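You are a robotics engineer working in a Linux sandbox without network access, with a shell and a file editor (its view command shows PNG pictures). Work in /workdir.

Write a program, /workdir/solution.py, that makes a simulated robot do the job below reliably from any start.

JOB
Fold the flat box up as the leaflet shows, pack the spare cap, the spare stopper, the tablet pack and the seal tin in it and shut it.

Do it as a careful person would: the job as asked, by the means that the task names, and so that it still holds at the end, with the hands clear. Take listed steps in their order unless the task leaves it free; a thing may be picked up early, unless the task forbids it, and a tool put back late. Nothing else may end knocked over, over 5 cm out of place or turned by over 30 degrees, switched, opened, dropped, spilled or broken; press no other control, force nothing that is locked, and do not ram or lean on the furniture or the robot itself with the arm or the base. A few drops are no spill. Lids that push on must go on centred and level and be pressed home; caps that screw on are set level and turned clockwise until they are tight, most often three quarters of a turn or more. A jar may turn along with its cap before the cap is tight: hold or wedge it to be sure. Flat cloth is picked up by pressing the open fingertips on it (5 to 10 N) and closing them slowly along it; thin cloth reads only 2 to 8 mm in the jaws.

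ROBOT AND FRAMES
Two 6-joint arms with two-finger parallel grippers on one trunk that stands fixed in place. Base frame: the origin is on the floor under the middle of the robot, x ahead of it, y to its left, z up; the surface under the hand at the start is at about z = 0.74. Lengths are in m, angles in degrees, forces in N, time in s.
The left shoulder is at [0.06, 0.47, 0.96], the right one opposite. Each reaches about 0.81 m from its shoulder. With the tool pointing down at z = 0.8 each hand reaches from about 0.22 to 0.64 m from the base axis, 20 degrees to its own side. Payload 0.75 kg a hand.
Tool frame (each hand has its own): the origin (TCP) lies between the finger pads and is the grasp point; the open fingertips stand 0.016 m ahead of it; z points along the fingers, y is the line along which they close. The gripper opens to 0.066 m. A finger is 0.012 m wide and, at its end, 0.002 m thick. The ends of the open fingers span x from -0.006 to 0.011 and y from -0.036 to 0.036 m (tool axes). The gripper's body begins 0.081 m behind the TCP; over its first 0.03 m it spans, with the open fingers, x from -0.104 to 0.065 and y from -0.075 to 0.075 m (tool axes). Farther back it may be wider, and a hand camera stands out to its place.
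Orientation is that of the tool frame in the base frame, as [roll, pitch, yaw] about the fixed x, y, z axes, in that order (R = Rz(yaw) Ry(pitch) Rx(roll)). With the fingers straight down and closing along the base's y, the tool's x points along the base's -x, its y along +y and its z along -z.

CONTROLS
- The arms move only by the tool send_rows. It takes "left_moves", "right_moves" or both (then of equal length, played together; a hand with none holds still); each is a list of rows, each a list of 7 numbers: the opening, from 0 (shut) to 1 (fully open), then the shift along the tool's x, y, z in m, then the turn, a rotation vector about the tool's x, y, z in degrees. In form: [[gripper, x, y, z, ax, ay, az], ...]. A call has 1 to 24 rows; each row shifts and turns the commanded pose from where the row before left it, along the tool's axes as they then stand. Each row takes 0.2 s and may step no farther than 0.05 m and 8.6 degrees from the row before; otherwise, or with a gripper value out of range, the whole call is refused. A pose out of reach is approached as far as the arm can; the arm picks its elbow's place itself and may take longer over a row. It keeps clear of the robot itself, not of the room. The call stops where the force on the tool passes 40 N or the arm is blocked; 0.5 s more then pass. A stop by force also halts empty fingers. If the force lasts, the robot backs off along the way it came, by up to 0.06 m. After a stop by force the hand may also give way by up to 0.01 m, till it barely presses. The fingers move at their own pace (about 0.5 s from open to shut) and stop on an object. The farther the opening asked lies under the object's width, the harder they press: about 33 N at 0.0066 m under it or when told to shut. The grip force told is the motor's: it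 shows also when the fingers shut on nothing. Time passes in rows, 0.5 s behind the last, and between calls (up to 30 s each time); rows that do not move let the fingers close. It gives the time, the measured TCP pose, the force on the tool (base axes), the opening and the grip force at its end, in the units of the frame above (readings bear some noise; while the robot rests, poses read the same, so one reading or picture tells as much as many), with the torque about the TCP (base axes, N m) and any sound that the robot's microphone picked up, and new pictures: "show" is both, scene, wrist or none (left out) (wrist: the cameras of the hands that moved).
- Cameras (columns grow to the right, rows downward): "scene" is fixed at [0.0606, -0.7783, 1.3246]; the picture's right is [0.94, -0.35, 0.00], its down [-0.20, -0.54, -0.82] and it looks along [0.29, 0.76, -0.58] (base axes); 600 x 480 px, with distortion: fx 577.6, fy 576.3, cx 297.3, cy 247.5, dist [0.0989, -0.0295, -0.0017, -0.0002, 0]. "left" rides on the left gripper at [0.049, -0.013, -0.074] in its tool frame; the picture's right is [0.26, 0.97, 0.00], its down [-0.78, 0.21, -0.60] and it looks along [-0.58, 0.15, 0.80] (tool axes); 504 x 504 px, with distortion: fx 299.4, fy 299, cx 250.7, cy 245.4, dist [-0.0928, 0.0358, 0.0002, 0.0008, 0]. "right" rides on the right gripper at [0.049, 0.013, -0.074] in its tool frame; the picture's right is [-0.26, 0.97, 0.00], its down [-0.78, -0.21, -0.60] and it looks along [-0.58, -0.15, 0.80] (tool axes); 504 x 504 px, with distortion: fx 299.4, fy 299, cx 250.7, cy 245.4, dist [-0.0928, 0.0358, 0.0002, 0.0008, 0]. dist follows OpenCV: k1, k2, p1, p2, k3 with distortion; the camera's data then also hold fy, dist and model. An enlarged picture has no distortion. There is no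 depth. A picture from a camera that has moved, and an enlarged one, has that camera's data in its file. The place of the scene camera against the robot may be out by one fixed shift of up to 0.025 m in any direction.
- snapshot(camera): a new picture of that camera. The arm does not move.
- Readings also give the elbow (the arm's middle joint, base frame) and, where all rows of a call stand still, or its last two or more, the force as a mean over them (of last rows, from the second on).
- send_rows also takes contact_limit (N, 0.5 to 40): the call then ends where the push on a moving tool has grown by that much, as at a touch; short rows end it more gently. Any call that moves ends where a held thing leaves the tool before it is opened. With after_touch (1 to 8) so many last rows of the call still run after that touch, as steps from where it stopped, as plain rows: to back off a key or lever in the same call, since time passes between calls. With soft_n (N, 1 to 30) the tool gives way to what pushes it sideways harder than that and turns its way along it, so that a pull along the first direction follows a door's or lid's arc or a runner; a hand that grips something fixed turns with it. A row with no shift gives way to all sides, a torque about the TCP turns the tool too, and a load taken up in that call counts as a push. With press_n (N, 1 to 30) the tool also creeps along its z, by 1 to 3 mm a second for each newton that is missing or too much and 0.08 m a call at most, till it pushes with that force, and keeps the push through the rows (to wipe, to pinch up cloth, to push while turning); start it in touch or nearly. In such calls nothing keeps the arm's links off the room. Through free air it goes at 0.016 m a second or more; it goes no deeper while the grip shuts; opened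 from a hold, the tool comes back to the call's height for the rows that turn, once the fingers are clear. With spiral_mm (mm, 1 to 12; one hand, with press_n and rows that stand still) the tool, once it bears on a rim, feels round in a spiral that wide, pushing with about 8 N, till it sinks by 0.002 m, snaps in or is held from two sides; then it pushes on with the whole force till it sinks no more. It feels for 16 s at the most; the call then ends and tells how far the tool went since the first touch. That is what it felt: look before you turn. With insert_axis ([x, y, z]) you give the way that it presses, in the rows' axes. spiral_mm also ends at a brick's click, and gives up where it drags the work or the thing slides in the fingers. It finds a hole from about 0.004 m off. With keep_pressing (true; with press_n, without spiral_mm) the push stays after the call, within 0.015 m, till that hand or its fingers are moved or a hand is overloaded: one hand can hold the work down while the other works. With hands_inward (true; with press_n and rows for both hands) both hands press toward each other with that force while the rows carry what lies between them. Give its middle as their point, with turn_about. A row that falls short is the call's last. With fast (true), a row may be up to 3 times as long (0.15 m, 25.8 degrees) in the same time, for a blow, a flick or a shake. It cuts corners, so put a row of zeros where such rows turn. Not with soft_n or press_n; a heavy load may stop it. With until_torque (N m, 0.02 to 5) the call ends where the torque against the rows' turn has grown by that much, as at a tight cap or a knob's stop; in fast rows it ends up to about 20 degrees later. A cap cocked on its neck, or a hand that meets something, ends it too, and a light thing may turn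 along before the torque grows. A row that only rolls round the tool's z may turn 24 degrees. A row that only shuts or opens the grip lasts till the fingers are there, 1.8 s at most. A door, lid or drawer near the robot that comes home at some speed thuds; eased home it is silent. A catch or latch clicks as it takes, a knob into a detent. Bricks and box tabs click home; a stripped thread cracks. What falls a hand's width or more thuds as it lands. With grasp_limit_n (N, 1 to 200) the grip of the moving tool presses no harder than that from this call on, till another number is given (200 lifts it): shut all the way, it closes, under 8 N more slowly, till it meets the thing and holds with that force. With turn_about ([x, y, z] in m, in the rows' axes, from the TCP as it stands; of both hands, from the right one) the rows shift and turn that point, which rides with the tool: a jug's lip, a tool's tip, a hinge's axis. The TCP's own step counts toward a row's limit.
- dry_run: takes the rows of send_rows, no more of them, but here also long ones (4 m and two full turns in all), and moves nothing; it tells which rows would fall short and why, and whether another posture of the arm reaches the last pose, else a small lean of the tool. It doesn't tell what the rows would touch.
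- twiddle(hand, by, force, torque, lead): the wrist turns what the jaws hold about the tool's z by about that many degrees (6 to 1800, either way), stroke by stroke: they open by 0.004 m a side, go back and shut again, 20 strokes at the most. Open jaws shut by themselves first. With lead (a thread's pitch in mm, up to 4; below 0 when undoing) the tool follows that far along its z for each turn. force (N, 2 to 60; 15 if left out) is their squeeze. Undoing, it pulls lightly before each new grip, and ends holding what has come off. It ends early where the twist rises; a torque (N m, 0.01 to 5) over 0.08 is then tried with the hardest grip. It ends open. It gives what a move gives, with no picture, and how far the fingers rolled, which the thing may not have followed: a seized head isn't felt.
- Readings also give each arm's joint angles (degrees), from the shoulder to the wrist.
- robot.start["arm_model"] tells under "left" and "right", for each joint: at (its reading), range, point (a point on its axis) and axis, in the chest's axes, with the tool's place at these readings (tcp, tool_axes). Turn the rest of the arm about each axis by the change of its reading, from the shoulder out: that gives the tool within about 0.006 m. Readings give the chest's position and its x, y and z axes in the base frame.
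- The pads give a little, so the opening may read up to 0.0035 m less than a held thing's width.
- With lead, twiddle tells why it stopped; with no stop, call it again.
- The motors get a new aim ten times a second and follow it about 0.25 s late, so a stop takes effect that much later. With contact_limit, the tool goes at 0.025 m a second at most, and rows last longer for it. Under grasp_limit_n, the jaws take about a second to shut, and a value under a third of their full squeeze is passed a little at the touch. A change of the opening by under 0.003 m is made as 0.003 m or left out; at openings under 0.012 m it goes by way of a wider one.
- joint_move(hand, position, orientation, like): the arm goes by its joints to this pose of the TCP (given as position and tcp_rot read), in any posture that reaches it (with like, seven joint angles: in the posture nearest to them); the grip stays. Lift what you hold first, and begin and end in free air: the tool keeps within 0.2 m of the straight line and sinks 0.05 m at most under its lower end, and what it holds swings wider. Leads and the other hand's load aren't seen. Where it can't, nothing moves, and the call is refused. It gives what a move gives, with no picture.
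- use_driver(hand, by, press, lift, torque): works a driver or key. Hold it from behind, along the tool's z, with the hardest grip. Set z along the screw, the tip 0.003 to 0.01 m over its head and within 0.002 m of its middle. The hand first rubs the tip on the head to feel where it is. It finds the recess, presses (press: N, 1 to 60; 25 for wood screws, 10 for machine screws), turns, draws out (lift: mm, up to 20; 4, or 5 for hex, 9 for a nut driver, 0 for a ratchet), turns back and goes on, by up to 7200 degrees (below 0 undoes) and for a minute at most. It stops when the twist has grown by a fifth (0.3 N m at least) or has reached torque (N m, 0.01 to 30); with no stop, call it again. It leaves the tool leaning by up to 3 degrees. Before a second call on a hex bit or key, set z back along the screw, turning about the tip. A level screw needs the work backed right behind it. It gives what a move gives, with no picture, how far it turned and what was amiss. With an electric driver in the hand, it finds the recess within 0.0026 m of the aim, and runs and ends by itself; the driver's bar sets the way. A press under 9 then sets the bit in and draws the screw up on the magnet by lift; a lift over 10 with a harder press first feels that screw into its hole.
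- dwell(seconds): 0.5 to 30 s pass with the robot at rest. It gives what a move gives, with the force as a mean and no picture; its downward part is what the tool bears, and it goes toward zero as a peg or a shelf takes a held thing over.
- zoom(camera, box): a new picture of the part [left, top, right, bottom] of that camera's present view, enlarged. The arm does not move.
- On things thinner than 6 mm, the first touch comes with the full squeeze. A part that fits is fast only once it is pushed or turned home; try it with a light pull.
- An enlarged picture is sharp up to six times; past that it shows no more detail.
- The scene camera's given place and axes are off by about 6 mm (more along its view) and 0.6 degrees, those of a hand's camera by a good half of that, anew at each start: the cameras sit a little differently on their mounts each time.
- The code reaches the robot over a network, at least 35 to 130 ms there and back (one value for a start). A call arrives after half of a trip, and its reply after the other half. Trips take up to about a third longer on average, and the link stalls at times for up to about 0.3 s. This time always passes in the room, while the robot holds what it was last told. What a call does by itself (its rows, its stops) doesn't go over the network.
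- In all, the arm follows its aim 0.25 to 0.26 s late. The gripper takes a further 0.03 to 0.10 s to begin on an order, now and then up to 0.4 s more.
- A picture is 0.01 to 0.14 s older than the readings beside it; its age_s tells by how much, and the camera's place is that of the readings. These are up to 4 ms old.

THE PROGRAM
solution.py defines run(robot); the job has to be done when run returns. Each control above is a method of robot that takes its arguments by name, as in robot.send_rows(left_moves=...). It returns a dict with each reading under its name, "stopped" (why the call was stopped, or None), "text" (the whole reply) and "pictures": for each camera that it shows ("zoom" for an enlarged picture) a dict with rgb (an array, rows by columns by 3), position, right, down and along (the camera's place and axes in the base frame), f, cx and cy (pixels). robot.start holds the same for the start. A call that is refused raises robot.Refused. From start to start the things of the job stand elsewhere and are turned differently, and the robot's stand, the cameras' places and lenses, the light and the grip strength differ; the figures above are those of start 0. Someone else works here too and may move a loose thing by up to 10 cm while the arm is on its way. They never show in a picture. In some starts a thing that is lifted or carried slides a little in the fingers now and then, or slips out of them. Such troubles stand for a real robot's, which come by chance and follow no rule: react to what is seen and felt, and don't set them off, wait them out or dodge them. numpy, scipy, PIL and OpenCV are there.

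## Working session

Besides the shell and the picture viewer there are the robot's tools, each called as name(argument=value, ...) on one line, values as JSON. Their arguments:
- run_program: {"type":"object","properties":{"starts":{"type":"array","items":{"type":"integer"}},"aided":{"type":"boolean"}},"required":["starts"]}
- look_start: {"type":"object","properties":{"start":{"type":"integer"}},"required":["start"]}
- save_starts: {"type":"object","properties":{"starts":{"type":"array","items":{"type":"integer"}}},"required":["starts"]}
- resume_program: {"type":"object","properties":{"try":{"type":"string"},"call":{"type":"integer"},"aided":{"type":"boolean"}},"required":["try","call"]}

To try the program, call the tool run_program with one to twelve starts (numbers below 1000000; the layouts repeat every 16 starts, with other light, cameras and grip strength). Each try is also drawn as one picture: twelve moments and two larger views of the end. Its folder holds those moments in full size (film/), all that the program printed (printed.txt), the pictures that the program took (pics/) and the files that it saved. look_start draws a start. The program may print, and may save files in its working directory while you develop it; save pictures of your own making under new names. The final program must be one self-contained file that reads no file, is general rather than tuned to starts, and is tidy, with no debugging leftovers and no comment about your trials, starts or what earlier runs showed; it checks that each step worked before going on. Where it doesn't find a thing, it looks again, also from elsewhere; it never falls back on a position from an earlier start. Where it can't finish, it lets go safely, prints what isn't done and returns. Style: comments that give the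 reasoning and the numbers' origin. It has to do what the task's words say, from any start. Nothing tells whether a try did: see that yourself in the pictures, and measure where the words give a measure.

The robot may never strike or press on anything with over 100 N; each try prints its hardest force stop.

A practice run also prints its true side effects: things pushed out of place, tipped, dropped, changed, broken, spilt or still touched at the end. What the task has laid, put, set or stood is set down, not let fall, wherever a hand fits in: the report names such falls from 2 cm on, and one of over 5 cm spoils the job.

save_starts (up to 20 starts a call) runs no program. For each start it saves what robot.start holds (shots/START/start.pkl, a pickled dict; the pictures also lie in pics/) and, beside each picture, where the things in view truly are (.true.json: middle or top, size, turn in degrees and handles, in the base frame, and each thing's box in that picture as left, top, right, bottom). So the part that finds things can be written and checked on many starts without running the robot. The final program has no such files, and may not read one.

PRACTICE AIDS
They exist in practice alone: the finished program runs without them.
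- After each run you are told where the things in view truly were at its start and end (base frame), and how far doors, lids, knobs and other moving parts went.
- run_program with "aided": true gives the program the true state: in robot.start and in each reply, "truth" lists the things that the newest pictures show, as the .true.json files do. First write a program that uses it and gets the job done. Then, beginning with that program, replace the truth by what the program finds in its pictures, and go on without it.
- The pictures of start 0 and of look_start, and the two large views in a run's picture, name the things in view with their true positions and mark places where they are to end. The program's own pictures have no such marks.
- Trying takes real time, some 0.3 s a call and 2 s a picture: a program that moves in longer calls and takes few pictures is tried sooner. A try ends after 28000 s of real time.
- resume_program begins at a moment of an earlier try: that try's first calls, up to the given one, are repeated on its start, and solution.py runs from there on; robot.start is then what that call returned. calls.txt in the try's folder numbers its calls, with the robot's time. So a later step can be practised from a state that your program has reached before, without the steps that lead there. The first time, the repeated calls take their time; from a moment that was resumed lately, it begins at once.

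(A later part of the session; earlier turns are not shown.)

```bash
cd /workdir; cat src/f_fold.py
```

```text
# --------------------------------------------------------------------------------------------------
# Folding.  A crease yields at about 14 degrees; bent farther and held for some seconds, it springs
# back to 0.58 of the angle.  So each panel is bent well past the angle that it is to keep.
# --------------------------------------------------------------------------------------------------
KEPT = 0.58
HOLD = 4.0
HOOKED = (52, 42, 65)           # where front wall, wall top and inner wall spring back to from their locked place


class Crease:
    """Axes at one place of a crease: `out` along the unbent panel, `up` off it, `side` along it toward the hand's side."""

    def __init__(self, box, hand, panel, along):
        parent, out, distance = CREASES[panel]
        self.origin = box.at(*(vec(*out) * distance + along * np.abs(out[::-1])), CARD / 2, parent)
        self.out, self.up = box.way(*out, 0, parent), box.way(0, 0, 1, parent)
        self.axis = np.cross(self.out, self.up)
        self.side = self.axis * np.sign(self.axis @ box.way(0.01, 1)) * (1 if hand == "left" else -1)
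        # The inner wall's tabs are not counted.
        self.width = (OUTLINES[panel] @ out).max() - distance - 3.1 * (panel == "inner")

    def at(self, out, up):
        return self.origin + out * self.out + up * self.up

    def turn(self, angle):
        return expm(rad(angle) * self.axis)

    def hand(self, lean_out, lean_side, roll):
        """Fingers that close across the crease; returns the axes and which finger (sign of y) is the outer one."""
        z = -(self.up + np.tan(rad(lean_side)) * self.side)
        R = self.turn(-lean_out) @ tool(z, np.cross(z, -roll * self.side))
        return R, np.sign(R[:, 1] @ self.out)


class Pinch:
    """Starts a fold in card that lies flat, where no finger gets under it.

    One fingertip presses on the card inside the crease, the other stands on the table against the panel's edge.
    Closing them while the hand rolls up lifts the edge by friction.
    """

    def __init__(self, box, hand, panel, along, lean=0):
        self.crease = c = Crease(Box(box.centre, box.yaw), hand, panel, along)
        self.R, self.outer = c.hand(0, lean, -1)
        # The inner wall's bend is shared by two creases.
        self.peak = 43 if panel == "inner" else 30
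        # The outer fingertip lands 4.5 mm off the edge.
        self.foot = c.at(c.width + 4.5 - SPAN, 5 * np.sin(rad(lean)) + CARD / 2)

    def pose(self, tilt, g=SPAN, share=0.0, up=0.0, press=26, apart=SPAN, shove=0):
        """The hand tilted about the inner fingertip; `share` of the press goes to the outer one."""
        R = self.crease.turn(tilt) @ self.R
        return Pose(self.foot + up * UP + R[:, 1] * self.outer * apart * share, R, g,
                    (0, self.outer * apart * (share - 0.5), TIP), -press * UP - shove * self.crease.out, press == 0)

    def keys(self):
        return [self.pose(-7, share=1, up=4.5), self.pose(2, up=80), self.pose(0.72 * self.peak - 3, apart=55)]


class Push:
    """Bends a panel whose edge stands off the table, with the pad of the outer one of the open fingers."""

    def __init__(self, box, hand, panel, along, lean_out=8, lean_side=20, roll=1, g=SPAN):
        self.crease, self.g, self.first = Crease(box, hand, panel, along), g, max(box.angles[panel], 0)
        self.R, self.outer = self.crease.hand(lean_out, lean_side, roll)
        self.rest = 5 * np.sin(rad(lean_side))

    def tip(self, out, up, push=(0, 0, 0)):
        return Pose(self.crease.at(out, up + self.rest), self.R, self.g, (0, self.outer * self.g / 2, TIP), push)

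    def pose(self, angle):
        """The fingertip hangs a little below the edge; the crease takes about 5 N there, and at first the finger
        also has to press inward, so that the edge does not slide off it."""
        c, a = self.crease, rad(angle)
        push = c.turn(angle) @ (5 * c.up - np.interp(angle, (30, 65), (6, 0)) * c.out)
        under = np.interp(angle, (30, 90), (np.clip(c.width * np.sin(rad(self.first)) - 4, 6, 12), 11))
        if angle < 90:
            return self.tip(c.width * np.cos(a) + 1, max(c.width * np.sin(a) - under, -3), push)
        return self.tip((c.width - under) * np.cos(a) + 1.5 * np.sin(a), (c.width - under) * np.sin(a) - 1.5 * np.cos(a), push)


class Folder(Worker):
    def against(self, hand, poses, pace, share=0.7, **options):
        """Moves one hand while the other, which pins the box, leans against its push."""
        held = self.arms[other(hand)].goal
        self.go(pace, **{hand: poses, other(hand): [held.but(push=held.push * UP - share * p.push * LEVEL) for p in poses]}, **options)

    def pinch_up(self, hand, pinch, squeeze=19):
        arm, c, pose, peak = self.arms[hand], pinch.crease, pinch.pose, pinch.peak

        def heights():
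            return np.array([arm.point((0, s * pinch.outer * arm.width / 2, TIP))[2] for s in (-1, 1)])

        self.hover(hand, pose(2, up=80, press=0))
        self.move(hand, pose(2, up=12, press=0), 20, free=True)
        # Both tips have to bear, which they do only within a degree of tilt; so each is first touched down alone.
        self.move(hand, [pose(2, press=0), pose(2)], 5)
        floor = heights()
        self.move(hand, pose(-7, share=1, up=4.5, press=22), 3)
        floor[1] = heights()[1]
        level = deg((floor[1] - floor[0]) / SPAN)
        for _ in range(4):
            self.move(hand, pose(level, share=0.2), 2)
            off = heights() - floor
            if off[0] < 0.25 and off[1] < 0.6:
                break
            level -= deg((off[1] - off[0] - 0.2) / SPAN)
        self.move(hand, pose(level, 53, 0.1, apart=61), 50, grasp_limit_n=14)
        self.note(("squeezed", round(level, 1), _, floor - TABLE, self.reading[hand + "_finger_force"]))
        inside = arm.width - c.width
        pinch.foot = pinch.foot + c.out * ((arm.point((0, -pinch.outer * arm.width / 2, TIP)) - pinch.foot) @ c.out)

        def bent(angle, under, **more):
            reach = vec(inside + c.width * np.cos(rad(angle)), c.width * np.sin(rad(angle)))
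            return pose(level + deg(np.arctan2(reach[1], reach[0])), min(norm(reach) - under, SPAN), apart=norm(reach), **more)

        # The edge holds by friction up to about a degree for each newton of squeeze; the inner tip would slide
        # under so hard a squeeze, were the hand not shoved against it.
        self.move(hand, [bent(3, 10, shove=3.5), bent(7, 10, shove=7)], 50)
        self.move(hand, [bent(a, 13, shove=7, press=min(25 + a / 5, 28)) for a in np.arange(8, peak + 1, 1.5)], 50, rest=5, grasp_limit_n=squeeze)
        self.note(("peak", self.reading[hand + "_finger_force"]))
        self.move(hand, [bent(0.73 * peak, 8, press=22), bent(peak / 3, 0, press=14), bent(peak / 5, -7, press=8)], 4)
        clear = bent(peak / 5, -9, press=0)
        self.move(hand, [clear.but(4 * UP), clear.but(70 * UP + 5 * c.out)], 15)

    def push_over(self, hand, push, top):
        first, c = push.first, push.crease
        start = push.pose(first)
        self.hover(hand, start.slack(8 * c.out + 80 * UP))
        self.move(hand, start.slack(8 * c.out + 4 * UP), 15, free=True)
        self.against(hand, [start.slack(), start.but(push=-7 * c.out if first < 30 else start.push)], 5)
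        self.note("edge")
        self.against(hand, [push.pose(a) for a in np.linspace(first, top, int((top - first) / 12) + 2)], 4.5)
        self.wait(HOLD)
        self.note("held")
        self.against(hand, [push.pose(a).slack() for a in np.linspace(top, KEPT * top - 14, 5)], 8)
        self.lift_clear(hand)

    def raise_panel(self, hand, panel, along, goal, spare, pin, lean=0, **how):
        """Brings a panel from flat to `goal` degrees, or up to `spare` less."""
        top = goal / KEPT
        u, v = self.box.local(Crease(self.box, hand, panel, along).origin)[:2]

        def keys(box):
            pinch, push = Pinch(box, hand, panel, along, lean), Push(box, hand, panel, along, **how)
            starting = pinch.keys() if box.angles[panel] < 5 else []
            return [(hand, p) for p in starting + [push.pose(push.first).but(8 * push.crease.out), push.pose(top)]] + [
                (other(hand), self.holder(box, other(hand), *pin))]

        def act():
            self.arrange(keys)
            if self.box.angles[panel] < 5:
                self.pinch_up(hand, Pinch(self.box, hand, panel, along, lean))
                self.box = self.box.bent({panel: 11})
            else:
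                self.pin(other(hand), self.holder(self.box, other(hand), *pin))
                self.push_over(hand, Push(self.box, hand, panel, along, **how), top)
                self.lift_clear(other(hand))
                self.box = self.box.bent({panel: goal})

        self.until(lambda: self.box.angles[panel] > goal - spare, act, lambda: self.look(u, v, [panel]), 7)

    def peg(self, box, ear, angle, off=0, push=0):
        """The outer fingertip behind an ear at this angle, 40 mm from its crease.

        The hand leans so that only the tip touches, low down: pushed higher up, the side tips inward and the ear jams on
        the flat wall under it.
        """
        hand, s = HANDS[ear[0] == "back ear"], ear[1]
        side, c, a = self.arms[hand].side, Crease(box, hand, ear, s * 108), rad(angle)
        z = -box.way(s * np.interp(angle, (50, 146), (0.07, -0.15)), 0.33 * side, 1)
        R, g = tool(z, np.cross(z, box.way(0, side))), np.interp(angle, (0, 50), (SPAN, 36))
        # The fingertip is 12 mm wide and 2 mm thick.
        off += CARD / 2 + 6 * abs(np.sin(a)) + 2 * max(-np.cos(a), 0)
        at = (0, np.sign(R[:, 1] @ box.way(s, 0)) * g / 2, TIP)
        return Pose(c.origin + c.turn(angle) @ (40 * c.out - off * c.up), R, g, at, push * c.turn(angle) @ c.up)

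    def base_pin(self, box, hand):
        return self.holder(box, hand, 0, 5, 32, 12) if hand == "left" else self.holder(box, hand, 0, -30)

    def tray_keys(self, box):
        keys = [(h, self.base_pin(box, h)) for h in HANDS]
        for hand, name in zip(HANDS, ("front ear", "back ear")):
            keys += [(hand, self.peg(box, (name, s), a, 14).but(up * UP)) for s in (NEAR, FAR) for a, up in ((0, 60), (0, 0), (145, 0))]
        return keys + self.front_keys(box)

    def fold_ear(self, ear, top=146):
        """A finger sweeps round the ear's crease like a peg."""
        hand = HANDS[ear[0] == "back ear"]
        self.arrange(self.tray_keys)
        first, peg = self.box.angles[ear], lambda *a, **k: self.peg(self.box, ear, *a, **k)
        self.pin(other(hand), self.base_pin(self.box, other(hand)), 18)
        self.hover(hand, peg(first, 14).but(60 * UP))
        self.move(hand, peg(first, 14), 15, free=True)
        self.move(hand, [peg(first + a, push=2.5) for a in (0, 12, 24, 36)], 7)
        self.note("begun")
        self.move(hand, [peg(a, push=2.5) for a in np.linspace(first + 36, top, 9)], 7)
        self.wait(HOLD)
        self.note("held")
        self.move(hand, [peg(a) for a in np.linspace(top, KEPT * top - 15, 5)], 10)
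        self.lift_clear(*HANDS)
        self.box = self.box.bent({ear: KEPT * top})

    def on_inner(self, box, angles, g, lean, force=0, radius=33, off=1.5, finger=-1):
        """A left fingertip on the inner wall's outer face, for these angles of front wall, wall top and inner wall."""
        box = box.bent(zip(FRONT, angles))
        R = tool(-box.way(0, np.tan(rad(lean)), 1), box.way(0, 1))
        return Pose(box.at(38, 124 + radius, CARD / 2 - off, "inner"), R, g, (0, finger * g / 2 - 1, TIP), box.way(0, 0, force, "inner"))

    def clamp(self, box, g, up, press=0):
        """The right hand's inner fingertip on the base at the foot of the near side, the other finger outside it."""
        c = Crease(box, "right", ("side", NEAR), -12)
        R, outer = c.hand(-3, 20, 1)
        return Pose(c.at(-4.5, up + 3.2), R, g, (0, -outer * g / 2, TIP), -press * UP, press == 0)

    def on_top(self, box):
        """The shut right hand on the wall top, leaning away from the left one."""
        z = -box.way(-0.62, -0.3, 1)
        return self.either("right", Pose(box.at(-60, 69, 49), tool(z, np.cross(z, box.way(0, 1))), 0))

    def front_keys(self, box):
        pinch = Pinch(box, "left", "inner", 0)
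        left = pinch.keys() + [self.on_inner(box, (0, 0, 0), 36, 48, radius=50, finger=1),
                               self.on_inner(box, (89, 75, 20), 36, 30, finger=1), self.on_inner(box, (90, 92, 60), 30, 0)]
        return [("left", p) for p in left] + [("right", self.clamp(box, 44, 0)), ("right", self.on_top(box))]

    def clamp_side(self):
        """Pins the box and holds the near side upright, so that its ear stops the front wall at 90 degrees."""
        tip, inward = lambda *a: self.clamp(self.box, *a), self.box.way(1, 0)
        self.hover("right", tip(44, 90).but(8 * inward))
        self.move("right", [tip(44, 45).but(8 * inward), tip(44, 8).but(2 * inward)], 15, free=True)
        self.move("right", [tip(44, 0), tip(44, 0, 20)], 6)
        self.move("right", [tip(g, 0, 20) for g in (36, 28, 20, 12, 4, 0)], 8, grasp_limit_n=20)
        self.note("clamped")

    def roll_front(self):
        """The outer finger slides under the inner wall, raises the front wall and bends the wall top over."""
        outer = lambda angles, lean, force=0, **more: self.on_inner(self.box, angles, 36, lean, force, finger=1, **more)
        start = outer((0, 0, 0), 48, radius=51)
        self.hover("left", start.but(80 * UP))
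        self.move("left", start.but(12 * UP), free=True)
        self.move("left", [start.but(3.5 * UP), outer((0, 0, 0), 48, radius=34).but(3.5 * UP)], 5)
        self.note("under")
        # The angles are those in which the three creases yield under a push on the inner wall.
        self.against("left", [outer(*step) for step in (
            ((3, 14, 8), 48, 2), ((12, 20, 12), 48, 3), ((25, 22, 13), 45, 3), ((40, 22, 13), 40, 3), ((55, 22, 13), 35, 3),
            ((70, 22, 13), 30, 3), ((88, 24, 14), 30, 4), ((89, 40, 17), 30, 6), ((89, 55, 18), 30, 6), ((89, 75, 20), 30, 6))], 6, 0.5)
        self.wait(2)
        self.note("rolled")
        self.against("left", [outer(angles, 30) for angles in ((85, 60, 15), (65, 48, 10), (45, 38, 6))], 10)
        self.move("left", self.arms["left"].goal.but(self.box.way(0, 15, 30)))
        self.box = self.box.bent(zip(FRONT, (52, 43, 10)))

    def draw_down(self):
        """The fingers straddle the front wall and draw the inner wall down against it."""
        first, inner = [self.box.angles[k] for k in FRONT], lambda *a, **k: self.on_inner(self.box, *a, **k)
        if first[1] + first[2] < 80:
            start = inner(first, 36, 25, off=12)
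            way = [inner(np.maximum(first, angles), *more) for angles, *more in (
                (first, 36, 25, 0), ((70, 55, 13), 40, 20, 3), ((88, 65, 17), 45, 15, 5), ((89, 75, 20), 45, 10, 6), ((89, 92, 28), 44, 6, 7))]
        else:
            # A wall that has been down before stands bent like a hook; the outer finger has to set it upright.
            start = inner(HOOKED, 52, 42, off=10)
            way = [inner((front, *HOOKED[1:]), g, lean).but(push=self.box.way(0, -force))
                   for front, g, lean, force in ((52, 42, 42, 0), (70, 39, 26, 3), (89, 39, 8, 4))]
        self.hover("left", start.but(45 * UP))
        self.move("left", start, 15, free=True)
        self.against("left", way, 5, 0.5, grasp_limit_n=12)
        self.note("hooked")
        for angles, g in (((89, 92, 45), 37), ((90, 92, 60), 30)):
            self.against("left", [inner(angles, g, 0).but(push=self.box.way(0, 4, -8), lead=False)], 4, 0.6)
            self.note(angles)

    def lock_front(self):
        """The left hand pinches the two walls together, so lightly that the inner one can slide, and the right hand
        presses on the wall top till both tabs click.  If an ear is caught under the wall top, or a tab stands on the rim
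        of its slot, each round of easing, pinching and pressing works it a little farther."""
        pinch = Pose(self.box.at(38, 69, 17), self.arms["left"].goal.R, 0, push=-4 * UP, lead=False)
        self.against("left", [pinch.but(g=22), pinch], 50, grasp_limit_n=10)
        self.note("pinched")
        held = self.arms["right"].goal.slack(g=44)
        self.move("right", held, 10)
        self.move("right", held.but(self.box.way(10, 0, 60)), 15)
        self.box, self.clicks, gaping = self.box.bent(zip(FRONT, (89, 80, 95))), 0, False
        press = lambda force: self.on_top(self.box).but(push=-force * UP, lead=force == 0)
        self.hover("right", press(0).but(self.box.way(-60, -60, 60)))
        self.move("right", press(0).but(20 * UP), 20, free=True)
        self.move("right", press(0), 6)
        for turn, force in enumerate((28, 30, 32, 32, 32, 32, 32, 32)):
            if turn:
                self.move("right", press(8), 6, rest=2)
                self.move("right", press(20), 6)
                self.grip("left", 0, 22 if gaping or turn % 3 == 2 else 14)
            self.move("right", press(force), 6, rest=3)
            # Both walls with an ear between them are 10 mm thick.
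            gaping = self.arms["left"].width > 13
            self.note(("pressed", self.clicks))
            self.grip("left", 18)
            self.wait(1)
            self.note(("opened", self.clicks))
            if self.clicks > 1:
                break
        self.move("left", pinch.slack(g=30), 50)
        self.move("right", press(0).but(30 * UP), 10)
        self.lift_clear(*HANDS)
        self.box = self.box.bent(zip(FRONT, HOOKED))

    def fold_front(self):
        self.arrange(self.front_keys)
        front, top, inner = (self.box.angles[k] for k in FRONT)
        if front < 25 and self.box.at(0, 165, 0, "inner")[2] < TABLE + 6:
            self.pinch_up("left", Pinch(self.box, "left", "inner", 0), 16)
            self.box = self.box.bent({"top": 10, "inner": 6})
            return
        self.clamp_side()
        if front + top < 60:
            self.roll_front()
            self.look(0, 100, FRONT, ["left"])
            if self.box.angles["front"] < 30:
                raise Trouble("the finger missed the front wall")
        self.draw_down()
        self.lock_front()

    def on_flap_edge(self, box, back, g, up=0):
        box = box.bent({"back": 0.8 * back, "lid": 0.25 * back})
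        R = tool(box.way(0, 1, -0.15, "flap"), box.way(0, 0, 1, "flap"))
        return Pose(box.at(0, -277 - up, CARD / 2, "flap"), R, g)

    def lift_lid(self, top=40):
        """The right hand takes the flap and lifts the lid till it stays off the table."""
        grip = lambda *a: self.on_flap_edge(self.box, *a)
        self.hover("right", grip(0, 30, 70))
        self.move("right", grip(0, 30), 15, free=True)
        self.grip("right", 0, 15)
        self.move("right", [grip(a, 0) for a in np.linspace(0, top, 7)], 10)
        self.wait(3)
        self.note("lifted")
        self.move("right", [grip(a, 0) for a in np.linspace(top, 0.4 * top, 4)], 10)
        self.move("right", [grip(0.4 * top, 30), grip(0.4 * top, 30, 45)], 15)
        self.box = self.box.bent({"back": 11, "lid": 1})

    def under_lid(self, box, back, lid, under=14, off=0):
        """The pad of the right hand's rear finger on the lid's outer face, at its end."""
        box = box.bent({"back": back, "lid": lid})
        R = tool(-box.way(0, -np.tan(rad(40)), 1), box.way(0, 1))
        way = R[:, 2] if R[:, 2] @ box.way(0, 0, -1, "lid") > 0 else box.way(0, 1, 0, "lid")
        return Pose(box.at(0, -255, -off, "lid") + under * way, R, SPAN, (0, -SPAN / 2, TIP))

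    def back_keys(self, box):
        right = [self.on_flap_edge(box, 0, 30), self.on_flap_edge(box, 0, 30, 70), self.on_flap_edge(box, 40, 0),
                 self.under_lid(box, 11, 1, 10, 8), self.under_lid(box, 92, 12)]
        return [("right", p) for p in right] + [("left", self.holder(box, "left", 0, -5, 28))]

    def raise_back(self):
        self.pin("left", self.holder(self.box, "left", 0, -5, 28), 14)
        if self.box.at(0, -255, 0, "lid")[2] < TABLE + 20:
            self.lift_lid()
        else:
            back, lid = self.box.angles["back"], self.box.angles["lid"]
            start = self.under_lid(self.box, back, lid, 10, 8)
            self.hover("right", start.but(self.box.way(0, -45, 70)))
            self.move("right", [start.but(self.box.way(0, -20, 10)), start], 15, free=True)
            self.move("right", [self.under_lid(self.box, a, 12) for a in np.linspace(back, 92, 13)], 12)
            self.wait(HOLD)
            self.note("held")
            self.move("right", [self.under_lid(self.box, a, 4) for a in np.linspace(90, 45, 7)], 20)
            self.move("right", self.arms["right"].goal.but(self.box.way(0, -50, 30)))
            self.box = self.box.bent({"back": 44, "lid": 2})
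        self.lift_clear("left")
```

```bash
cd /workdir; cat src/e_work.py src/g_job.py
```

```text
# --------------------------------------------------------------------------------------------------
# Looking round, moving the things and sliding the box
# --------------------------------------------------------------------------------------------------
HOME = Box((400, 40), 0)        # both hands reach all of the box here
GRIP_HEIGHT = 7.0               # of the fingertips over a thing's foot


class Worker(Mover):
    def __init__(self, robot):
        super().__init__(robot)
        self.items, self.table = items(), None

    def photograph(self, hand, pose):
        arm = self.arms[hand]
        self.hover(hand, pose)
        # Three rows at rest let the soft joints settle, as a picture may be older than the readings.
        self.play({hand: [(arm.aim, arm.goal)]}, rest=2, show="wrist")
        return [Picture(arm, self.reading["pictures"][hand])]

    def free_view(self, hand, target, offset, heading):
        """This viewpoint, or the nearest one toward the hand's shoulder that is within reach and clear."""
        arm = self.arms[hand]
        for shift in range(0, 260, 20):
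            nearer = shift * unit((arm.shoulder + vec(150, 0, 0) - target) * LEVEL)
            pose = self.viewpoint(hand, target + 0.5 * nearer, offset + 0.5 * nearer, heading)
            if arm.reaches(pose, 2) and self.room(arm, arm.solve(pose), SPAN) > 20:
                return pose
        raise Trouble(f"the {hand} hand finds no place to look from")

    def from_above(self, hand, place, height, turn=0):
        self.stand_by(other(hand))
        away = unit((place - self.arms[hand].shoulder) * LEVEL)
        return self.photograph(hand, self.free_view(hand, place, height * (UP - 0.15 * away), rot_z(rad(turn)) @ away))

    def survey(self):
        """Finds the blank, calibrates both arms on it, and maps the table and the things."""
        pictures = [Picture(self.arms[h], self.robot.start["pictures"][h]) for h in HANDS]
        self.stand_by("right")
        for hand, arm in self.arms.items():
            for x, y, turn in ((330, 0, 10), (400, 20, 95)):
                view = self.free_view(hand, vec(x, y * arm.side - 30, TABLE), vec(-10, 140 * arm.side, 430), bearing(-turn * arm.side))
                pictures += self.photograph(hand, view)
            self.stand_by(hand)
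        calibration = Calibration(self.arms, pictures)
        for picture in pictures[:1:-1]:
            calibration.add(picture)
        for hand, arm in self.arms.items():
            self.box = calibration.blank
            views = sorted(self.calibration_views(arm)[:9], key=lambda view: arm.solve(view)[5])
            for view in views:
                pictures += self.photograph(hand, view)
                calibration.add(pictures[-1])
            if sum(sighting[0] is arm for sighting in calibration.sightings) < 6:
                raise Trouble(f"the {hand} camera does not see the flat box well enough")
            for x in (330, 470):
                pictures += self.from_above(hand, vec(x, 370 * arm.side, TABLE), 400, 25 * arm.side * (x < 400))
            self.stand_by(hand)
        for picture in pictures:
            picture.eye, picture.axes = picture.arm.camera(picture.q)
        self.box, self.table = calibration.blank, Table(pictures, calibration.blank)
        self.far_limit = self.table.far_limit
        for item in self.items:
            item.update(pictures[2:]) or self.hunt(item)
        self.note(calibration)

    def calibration_views(self, arm):
        """Views of the blank's ends that differ in every joint; irrational steps spread them evenly."""
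        views = []
        for i in range(80):
            target = self.box.at(*[(70, 100), (-60, -200), (-60, 90), (80, -190), (40, -90)][i % 5])
            away = unit((target - arm.shoulder) * LEVEL)
            offset = unit(UP - 0.35 * away + 0.6 * np.sqrt(i * 0.755 % 1) * bearing(137.5 * i)) * (260 + 90 * (i * 0.57 % 1))
            view = self.viewpoint(arm.name, target, offset, rot_z(rad(220 * (i * 0.618 % 1) - 110)) @ away)
            if arm.reaches(view, 4) and self.clearance(arm, arm.solve(view), SPAN) > 35:
                views.append(view)
        return views

    def hunt(self, item):
        """Looks all over the table for a thing that is not where it was."""
        places = [vec(x, y, TABLE) for x in (330, 520) for y in (-430, -230, -30, 230, 430)]
        for place in sorted(places, key=lambda p: 0 if item.place is None else norm(p - item.place)):
            hand = HANDS[int(place[1] < 0)]
            if item.update(self.from_above(hand, place, 360)):
                return
        raise Trouble(f"the {item.name} is not to be seen")

    def look(self, u=0, v=-40, doubts=(), hands=HANDS, or_else=()):
        """Measures the box from either side of its point (u, v); `doubts` are the creases that were worked on."""
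        guesses = [self.box] + [self.box.bent(angles) for angles in or_else]
        # A raised lid fits into the picture only from farther off.
        scale = 1.3 if np.vstack(solids(self.box))[:, 2].max() > TABLE + 130 else 1
        for x, y, z, reach in ((-30, 190, 290, 15), (-80, 170, 350, 50), (10, 240, 330, 50)):
            pictures = []
            for hand in sorted(hands, key=lambda h: -self.arms[h].side * self.arms[h].goal.p[1]):
                side = self.arms[hand].side
                offset = scale * vec(x - 0.5 * u, y * side, z)
                pictures += self.photograph(hand, self.free_view(hand, self.box.at(0.5 * u, v), offset, bearing(-80 * side)))
            box = locate(pictures, guesses, doubts, reach)
            self.note(("LOOK", box, doubts, guesses, reach))
            if box:
                self.box = box
                return
        raise Trouble("the box is not to be made out")

    def margin(self, hand, pose):
        """How much a working pose has to spare, in mm: to the joints' limits, the room and the table's front edge."""
        arm = self.arms[hand]
        q = arm.solve(pose)
        joints = deg(np.minimum(q - Q_LOW, Q_HIGH - q)) * vec(5, 5, 1.5, 3, 3, 3)
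        edge = min(pose.tcp[0], pose.p[0]) - self.table.front - 4 if pose.p[2] < TABLE + 10 else np.inf
        return min(joints.min(), 2 * (deg(abs(q[4])) - 6), self.room(arm, q, pose.g) + 8, edge)

    def choose_grasp(self, hand, item, target, closing=None):
        """The hand's axes at the thing and at the target: it leans alike at both, so that the thing stays level."""
        arm, choices = self.arms[hand], []
        others = [i for i in self.items if i is not item]

        def best(place, turns, lean, g):
            rated = []
            for turn in turns:
                pose = Pose(place + GRIP_HEIGHT * UP, rot_z(rad(turn)) @ DOWN @ rot_y(rad(lean)), g)
                q = arm.solve(pose)
                p, r = arm.balls(q, g)
                gaps = [np.hypot(np.maximum(norm((p - i.place) * LEVEL, axis=1) - i.radius, 0), np.maximum(p[:, 2] - TABLE - i.height, 0))
                        for i in others] + [self.box.distance(p) + 5]
                spare = min(self.margin(hand, pose), self.margin(hand, pose.but(80 * UP)), (np.min(gaps, axis=0) - r)[p[:, 2] > TABLE + 15].min() + 15)
                rated.append((min(spare, 25) - 0.02 * deg(abs(q[5])), pose.R))
            return max(rated, key=lambda r: r[0])

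        for lean in (0, 10, -10, 20, -20, 30, -30, 40, -40):
            here = best(item.place, range(0, 360, 15) if item.round else (item.yaw, item.yaw + 180), lean, SPAN)
            there = best(target, range(0, 360, 15) if closing is None else (closing + 90, closing - 90), lean, item.width)
            choices.append((here[0] + there[0] + 2 * min(here[0], there[0]) - 0.3 * abs(lean), here[1], there[1]))
        return max(choices, key=lambda c: c[0])[1:]

    def pick(self, item, target, closing=None):
        """Takes hold of a thing; returns the hand and the pose that sets it down at the target.

        Someone may move the thing while the arm is on its way, so the hand looks once more from just over it.
        """
        for _ in range(5):
            hand = HANDS[int(item.place[1] < 0)]
            if not item.update(self.from_above(hand, item.place, 270), 150):
                self.hunt(item)
                continue
            R, R_there = self.choose_grasp(hand, item, target, closing)
            seen = item.place
            item.update(self.photograph(hand, Pose(seen + 55 * UP, R, SPAN)), 150)
            if norm(item.place - seen) > 8:
                continue
            self.move(hand, Pose(seen + GRIP_HEIGHT * UP, R, SPAN), 10, rest=1)
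            width = self.grip(hand, 0, 10)
            self.note((item.name, "gripped", round(width, 1), (item.place - seen)[:2]))
            # The pads give by up to 3.5 mm.
            self.loaded = -5 < width - item.width < 3
            if self.loaded:
                return hand, Pose(target + GRIP_HEIGHT * UP, R_there, 0)
            self.grip(hand, SPAN)
            self.lift_clear(hand)
        raise Trouble(f"the {item.name} could not be gripped")

    def set_down(self, hand, item, pose, g):
        # Just over the other things, what the soft arm is off by is made up for.
        self.move(hand, pose.but(32 * UP), 12, rest=1)
        aim = pose.but(0.8 * (pose.p - self.arms[hand].point()) * LEVEL)
        self.move(hand, [aim.but(28 * UP), aim.but(4 * UP)], 12)
        self.move(hand, aim.but(push=-2 * UP), 4, rest=1)
        held, self.loaded = self.arms[hand].width > item.width - 8, False
        self.grip(hand, g)
        self.move(hand, [aim.but(up * UP, g=g) for up in (10, 75)], 15)
        if not held:
            raise Trouble(f"the {item.name} slipped out")
        item.place = pose.p * LEVEL + TABLE * UP

    def in_the_way(self, item):
        """The blank is slid about, and the hands lean out low, over this stretch of the table."""
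        return -400 < item.place[1] < 420 or self.box.distance(item.place[None])[0] < item.radius + 50

    def park(self, item):
        side = np.sign(item.place[1])
        free = cv2.erode(self.table.free, disc(item.radius + 22), borderValue=0) > 0
        places = GRID[free & (GRID[..., 1] * side > 432) & (np.abs(GRID[..., 0] - 430) < 125)]
        places = places[self.box.distance(places) > item.radius + 62]
        if not len(places):
            raise Trouble(f"there is no room to put the {item.name} aside")
        crowding = sum(np.maximum(i.radius + item.radius + 55 - norm(places - i.place, axis=1), 0) for i in self.items if i is not item)
        target = places[(norm(places - item.place, axis=1) + np.abs(places[:, 1]) + 20 * crowding).argmin()]
        hand, there = self.pick(item, target)
        here = self.arms[hand].goal
        # It goes just high enough to pass over the other things.
        self.carry(hand, [here.p + 36 * UP, there.p + 36 * UP], there)
        self.set_down(hand, item, there, SPAN)

    def carry(self, hand, points, pose):
        """Straight lines through the points; after the first the hand turns to the pose's axes, about the vertical and
        the way round that its wrist can."""
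        arm, start = self.arms[hand], self.arms[hand].goal
        q, turn = arm.solve(pose), logm(pose.R @ start.R.T)[2]
        turn += 2 * np.pi * round(((q[0] - q[5]) - (arm.aim[0] - arm.aim[5]) - turn) / (2 * np.pi))
        places = list(np.linspace(points[0], points[1], 5)) + points[2:]
        way = [start.but(p=p, R=rot_z(min(i / 4, 1) * turn) @ start.R) for i, p in enumerate(places)]
        # All of the way is planned first: were some of it out of reach, the thing would still be on the table.
        self.straight(arm, way + [pose], 25)
        self.move(hand, way[0], 15)
        self.move(hand, way[1:], 25)

    def either(self, hand, pose):
        """The pose, or the same with the hand rolled half a turn, whichever twists the wrist less."""
        return min((pose, pose.but(R=flipped(pose.R))), key=lambda p: abs(self.arms[hand].solve(p)[5]))

    def holder(self, box, hand, u, v, lean=38, g=30):
        """The pose in which a hand pins the flat card, leaning to its own side to leave room for the other."""
        own = box.way(0, self.arms[hand].side)
        z = -(UP + np.tan(rad(lean)) * own)
        return Pose(box.at(u, v, CARD + 5 * np.sin(rad(lean))), tool(z, np.cross(z, -own)), g)

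    def pin(self, hand, pose, force=24):
        self.hover(hand, pose.but(80 * UP))
        self.move(hand, pose.but(15 * UP), free=True)
        self.move(hand, [pose, pose.but(push=-force * UP, lead=False)], 6)

    def rating(self, box, keys):
        """The least margin of a step's key poses with the box lying so."""
        corners = np.vstack(solids(box))
        spare = min((self.far_limit(corners[:, 1]) + 0.5 * (corners[:, 2] - TABLE) - corners[:, 0]).min() + 4,
                    box.centre[0] - 45 - self.table.front, 25)
        for hand, pose in keys(box):
            if spare < -30:
                break
            spare = min(spare, self.margin(hand, pose))
        return spare

    def arrange(self, keys):
        """Slides the box to where the poses that `keys` gives for it are all within reach, unless they are already."""
        for enough in (10, 7, 4, 2):
            now = self.rating(self.box, keys)
            if now > enough and abs(self.box.yaw) < 16:
                return
            cost = lambda box: 0.03 * norm(box.centre - HOME.centre) + 0.2 * abs(box.yaw) - self.rating(box, keys)
            place = lambda d: Box(HOME.centre[:2] + d[:2], np.clip(d[2], -14, 14), self.box.angles)
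            goal = place(search(lambda d: -cost(place(d)), np.diag([50, 50, 7]) ** 2, 5, 48))
            self.note(("arrange", round(now), round(self.rating(goal, keys)), goal.centre[:2].round(), round(goal.yaw)))
            if now > self.rating(goal, keys) - 5 and abs(self.box.yaw) < 16:
                return
            self.drag(goal)
            self.look()

    def drag(self, goal):
        """Both hands press on the card, far apart, and slide it: the fingers hold on card better than card on the table."""
        way = [self.box.changed(t * vec(*(goal.centre - self.box.centre)[:2], goal.yaw - self.box.yaw)) for t in np.linspace(0, 1, 5)]
        flat = self.box.angles["side", NEAR] + self.box.angles["side", FAR] < 20
        places = {"left": (-8, 15, 50, 100) if flat else (-8, 15), "right": (-185, -150, -220)}
        tracks = {}
        for hand in HANDS:
            options = []
            for u, v, lean in product((0, 30, -30, 60) if flat else (0, 30, -30), places[hand], (20, 35)):
                R = self.holder(HOME, hand, u, v, lean).R
                track = [self.holder(box, hand, u, v, lean).but(R=R) for box in way]
                spare = min(self.margin(hand, pose) for pose in (track[0], track[-1], track[0].but(80 * UP)))
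                options.append((min(spare, 20) - 0.01 * len(options), track))
            tracks[hand] = max(options, key=lambda o: o[0])[1]
        for hand, track in tracks.items():
            self.hover(hand, track[0].but(80 * UP))
        self.go(free=True, **{h: track[0].but(20 * UP) for h, track in tracks.items()})
        self.go(8, **{h: [track[0], track[0].but(push=-12 * UP, lead=False)] for h, track in tracks.items()})
        landed = {h: self.arms[h].point() - track[0].p for h, track in tracks.items()}
        # The card's friction on the table, 0.35 times the press, is fed forward; what the soft arms still lag is added.
        pull = {h: 4 * unit(track[-1].p - track[0].p) * min(1, norm(track[-1].p - track[0].p) / 10) for h, track in tracks.items()}
        self.go(8, rest=2, **{h: [p.but(push=pull[h] - 12 * UP, lead=False) for p in track[1:]] for h, track in tracks.items()})
        for _ in range(4):
            lag = {h: (track[-1].p + landed[h] - self.arms[h].point()) * LEVEL for h, track in tracks.items()}
            if max(map(norm, lag.values())) < 3:
                break
            self.go(8, rest=2, **{h: self.arms[h].goal.but(np.clip(lag[h], -8, 8)) for h in HANDS})
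        self.box = goal
        self.note("slid")
        self.go(8, **{h: track[-1].but(push=-8 * UP, lead=False) for h, track in tracks.items()})
        self.lift_clear(*HANDS)


# --------------------------------------------------------------------------------------------------
# The job
# --------------------------------------------------------------------------------------------------
class Job(Packer):
    def until(self, done, act, check, tries):
        """Acts and checks till the step is done; a stop or a slip only costs a try."""
        for _ in range(tries):
            if done():
                return
            try:
                act()
                check()
            except Trouble as trouble:
                self.note(("trouble", str(trouble)[:150]))
                self.let_go()
                check()
        if not done():
            raise Trouble("it did not work in several tries")

    def let_go(self):
        """Sets down what is carried, takes all pushes off, opens the fingers a little and gets both hands out of the way."""
        loaded, self.loaded = self.loaded, False
        for hand, arm in self.arms.items():
            if loaded and arm.goal.g == 0 and arm.width > 25:
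                with suppress(Trouble):
                    self.move(hand, arm.goal.but((TABLE + GRIP_HEIGHT - arm.point((0, 0, TIP))[2]) * UP), 5, contact_limit=12)
            with suppress(Trouble):
                self.move(hand, arm.goal.slack(g=min(arm.width + 12, SPAN)), 50, rest=2)
                self.lift_clear(hand, height=120)
        for hand in sorted(HANDS, key=lambda h: -self.arms[h].goal.tcp[2]):
            with suppress(Trouble):
                self.stand_by(hand)

    def clear_table(self):
        for item in sorted(self.items, key=lambda i: (i.place[1] < 0, -abs(i.place[1]))):
            self.until(lambda: not self.in_the_way(item), lambda: self.park(item), lambda: self.check_on(item), 4)
        self.look()

    def check_on(self, *things):
        place = np.mean([item.place for item in things], axis=0)
        pictures = self.from_above(HANDS[int(place[1] < -60)], place, 300)
        for item in things:
            item.update(pictures, 200) or self.hunt(item)

    def sides(self):
        # The far one comes first: upright it takes less room, so the box can then lie farther from the robot.
        for s in (FAR, NEAR):
            self.raise_panel("left", ("side", s), 30, 77, 12, (0, -30))

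    def ears(self):
        for name, s in product(("front ear", "back ear"), (NEAR, FAR)):
            ear = (name, s)
            self.until(lambda: self.box.angles[ear] > 68, lambda: self.fold_ear(ear),
                       lambda: self.look(70 * s, 80 if name == "front ear" else -80, [ear]), 3)

    def front(self):
        self.until(lambda: self.box.latched, self.fold_front, lambda: self.look(0, 90, FRONT, or_else=[LATCHED]), 7)
        self.box = self.box.bent(LATCHED)
        self.look()

    def wings(self):
        for s in (FAR, NEAR):
            self.raise_panel("right", ("wing", s), -198, 98, 9, (-10 * s, -140, 28), lean=8 * (s == FAR))

    def flap(self):
        self.raise_panel("right", "flap", 0, 58, 12, (0, -168), lean_out=20, lean_side=0, roll=-1, g=36)

    def back(self):
        self.arrange(self.last_keys)
        self.until(lambda: self.box.angles["back"] > 35, self.raise_back, lambda: self.look(0, -120, ["back", "lid"]), 5)

    def packed(self, item):
        return norm((item.place - self.box.at(*item.spot)) * LEVEL) < 11

    def fill(self):
        def pack_all():
            for item in self.items:
                self.until(lambda: self.packed(item), lambda: self.pack(item), lambda: self.check_on(item), 4)

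        self.until(lambda: all(map(self.packed, self.items)), pack_all, lambda: self.check_on(*self.items), 2)
        self.look(0, -40, ["back", "lid"])

    def shut(self):
        self.until(lambda: self.box.angles["back"] + self.box.angles["lid"] > 176, self.shut_lid, self.check_lid, 5)


STEPS = ((Job.survey, "finding the box and the things"), (Job.clear_table, "making room"),
         (Job.sides, "folding the sides up"), (Job.ears, "folding the ears in"), (Job.front, "locking the front wall"),
         (Job.wings, "folding the lid's wings"), (Job.flap, "folding the lid's flap"), (Job.back, "raising the back wall"),
         (Job.fill, "packing the four things"), (Job.shut, "shutting the lid"))


def run(robot):
    job = Job(robot)
    for i, (step, _) in enumerate(STEPS):
        try:
            step(job)
        except (Trouble, robot.Refused) as trouble:
            job.let_go()
            print(f"Not done: {', '.join(name for _, name in STEPS[i:])} ({trouble}).")
            return
    print("The box is folded, packed and shut.")
```

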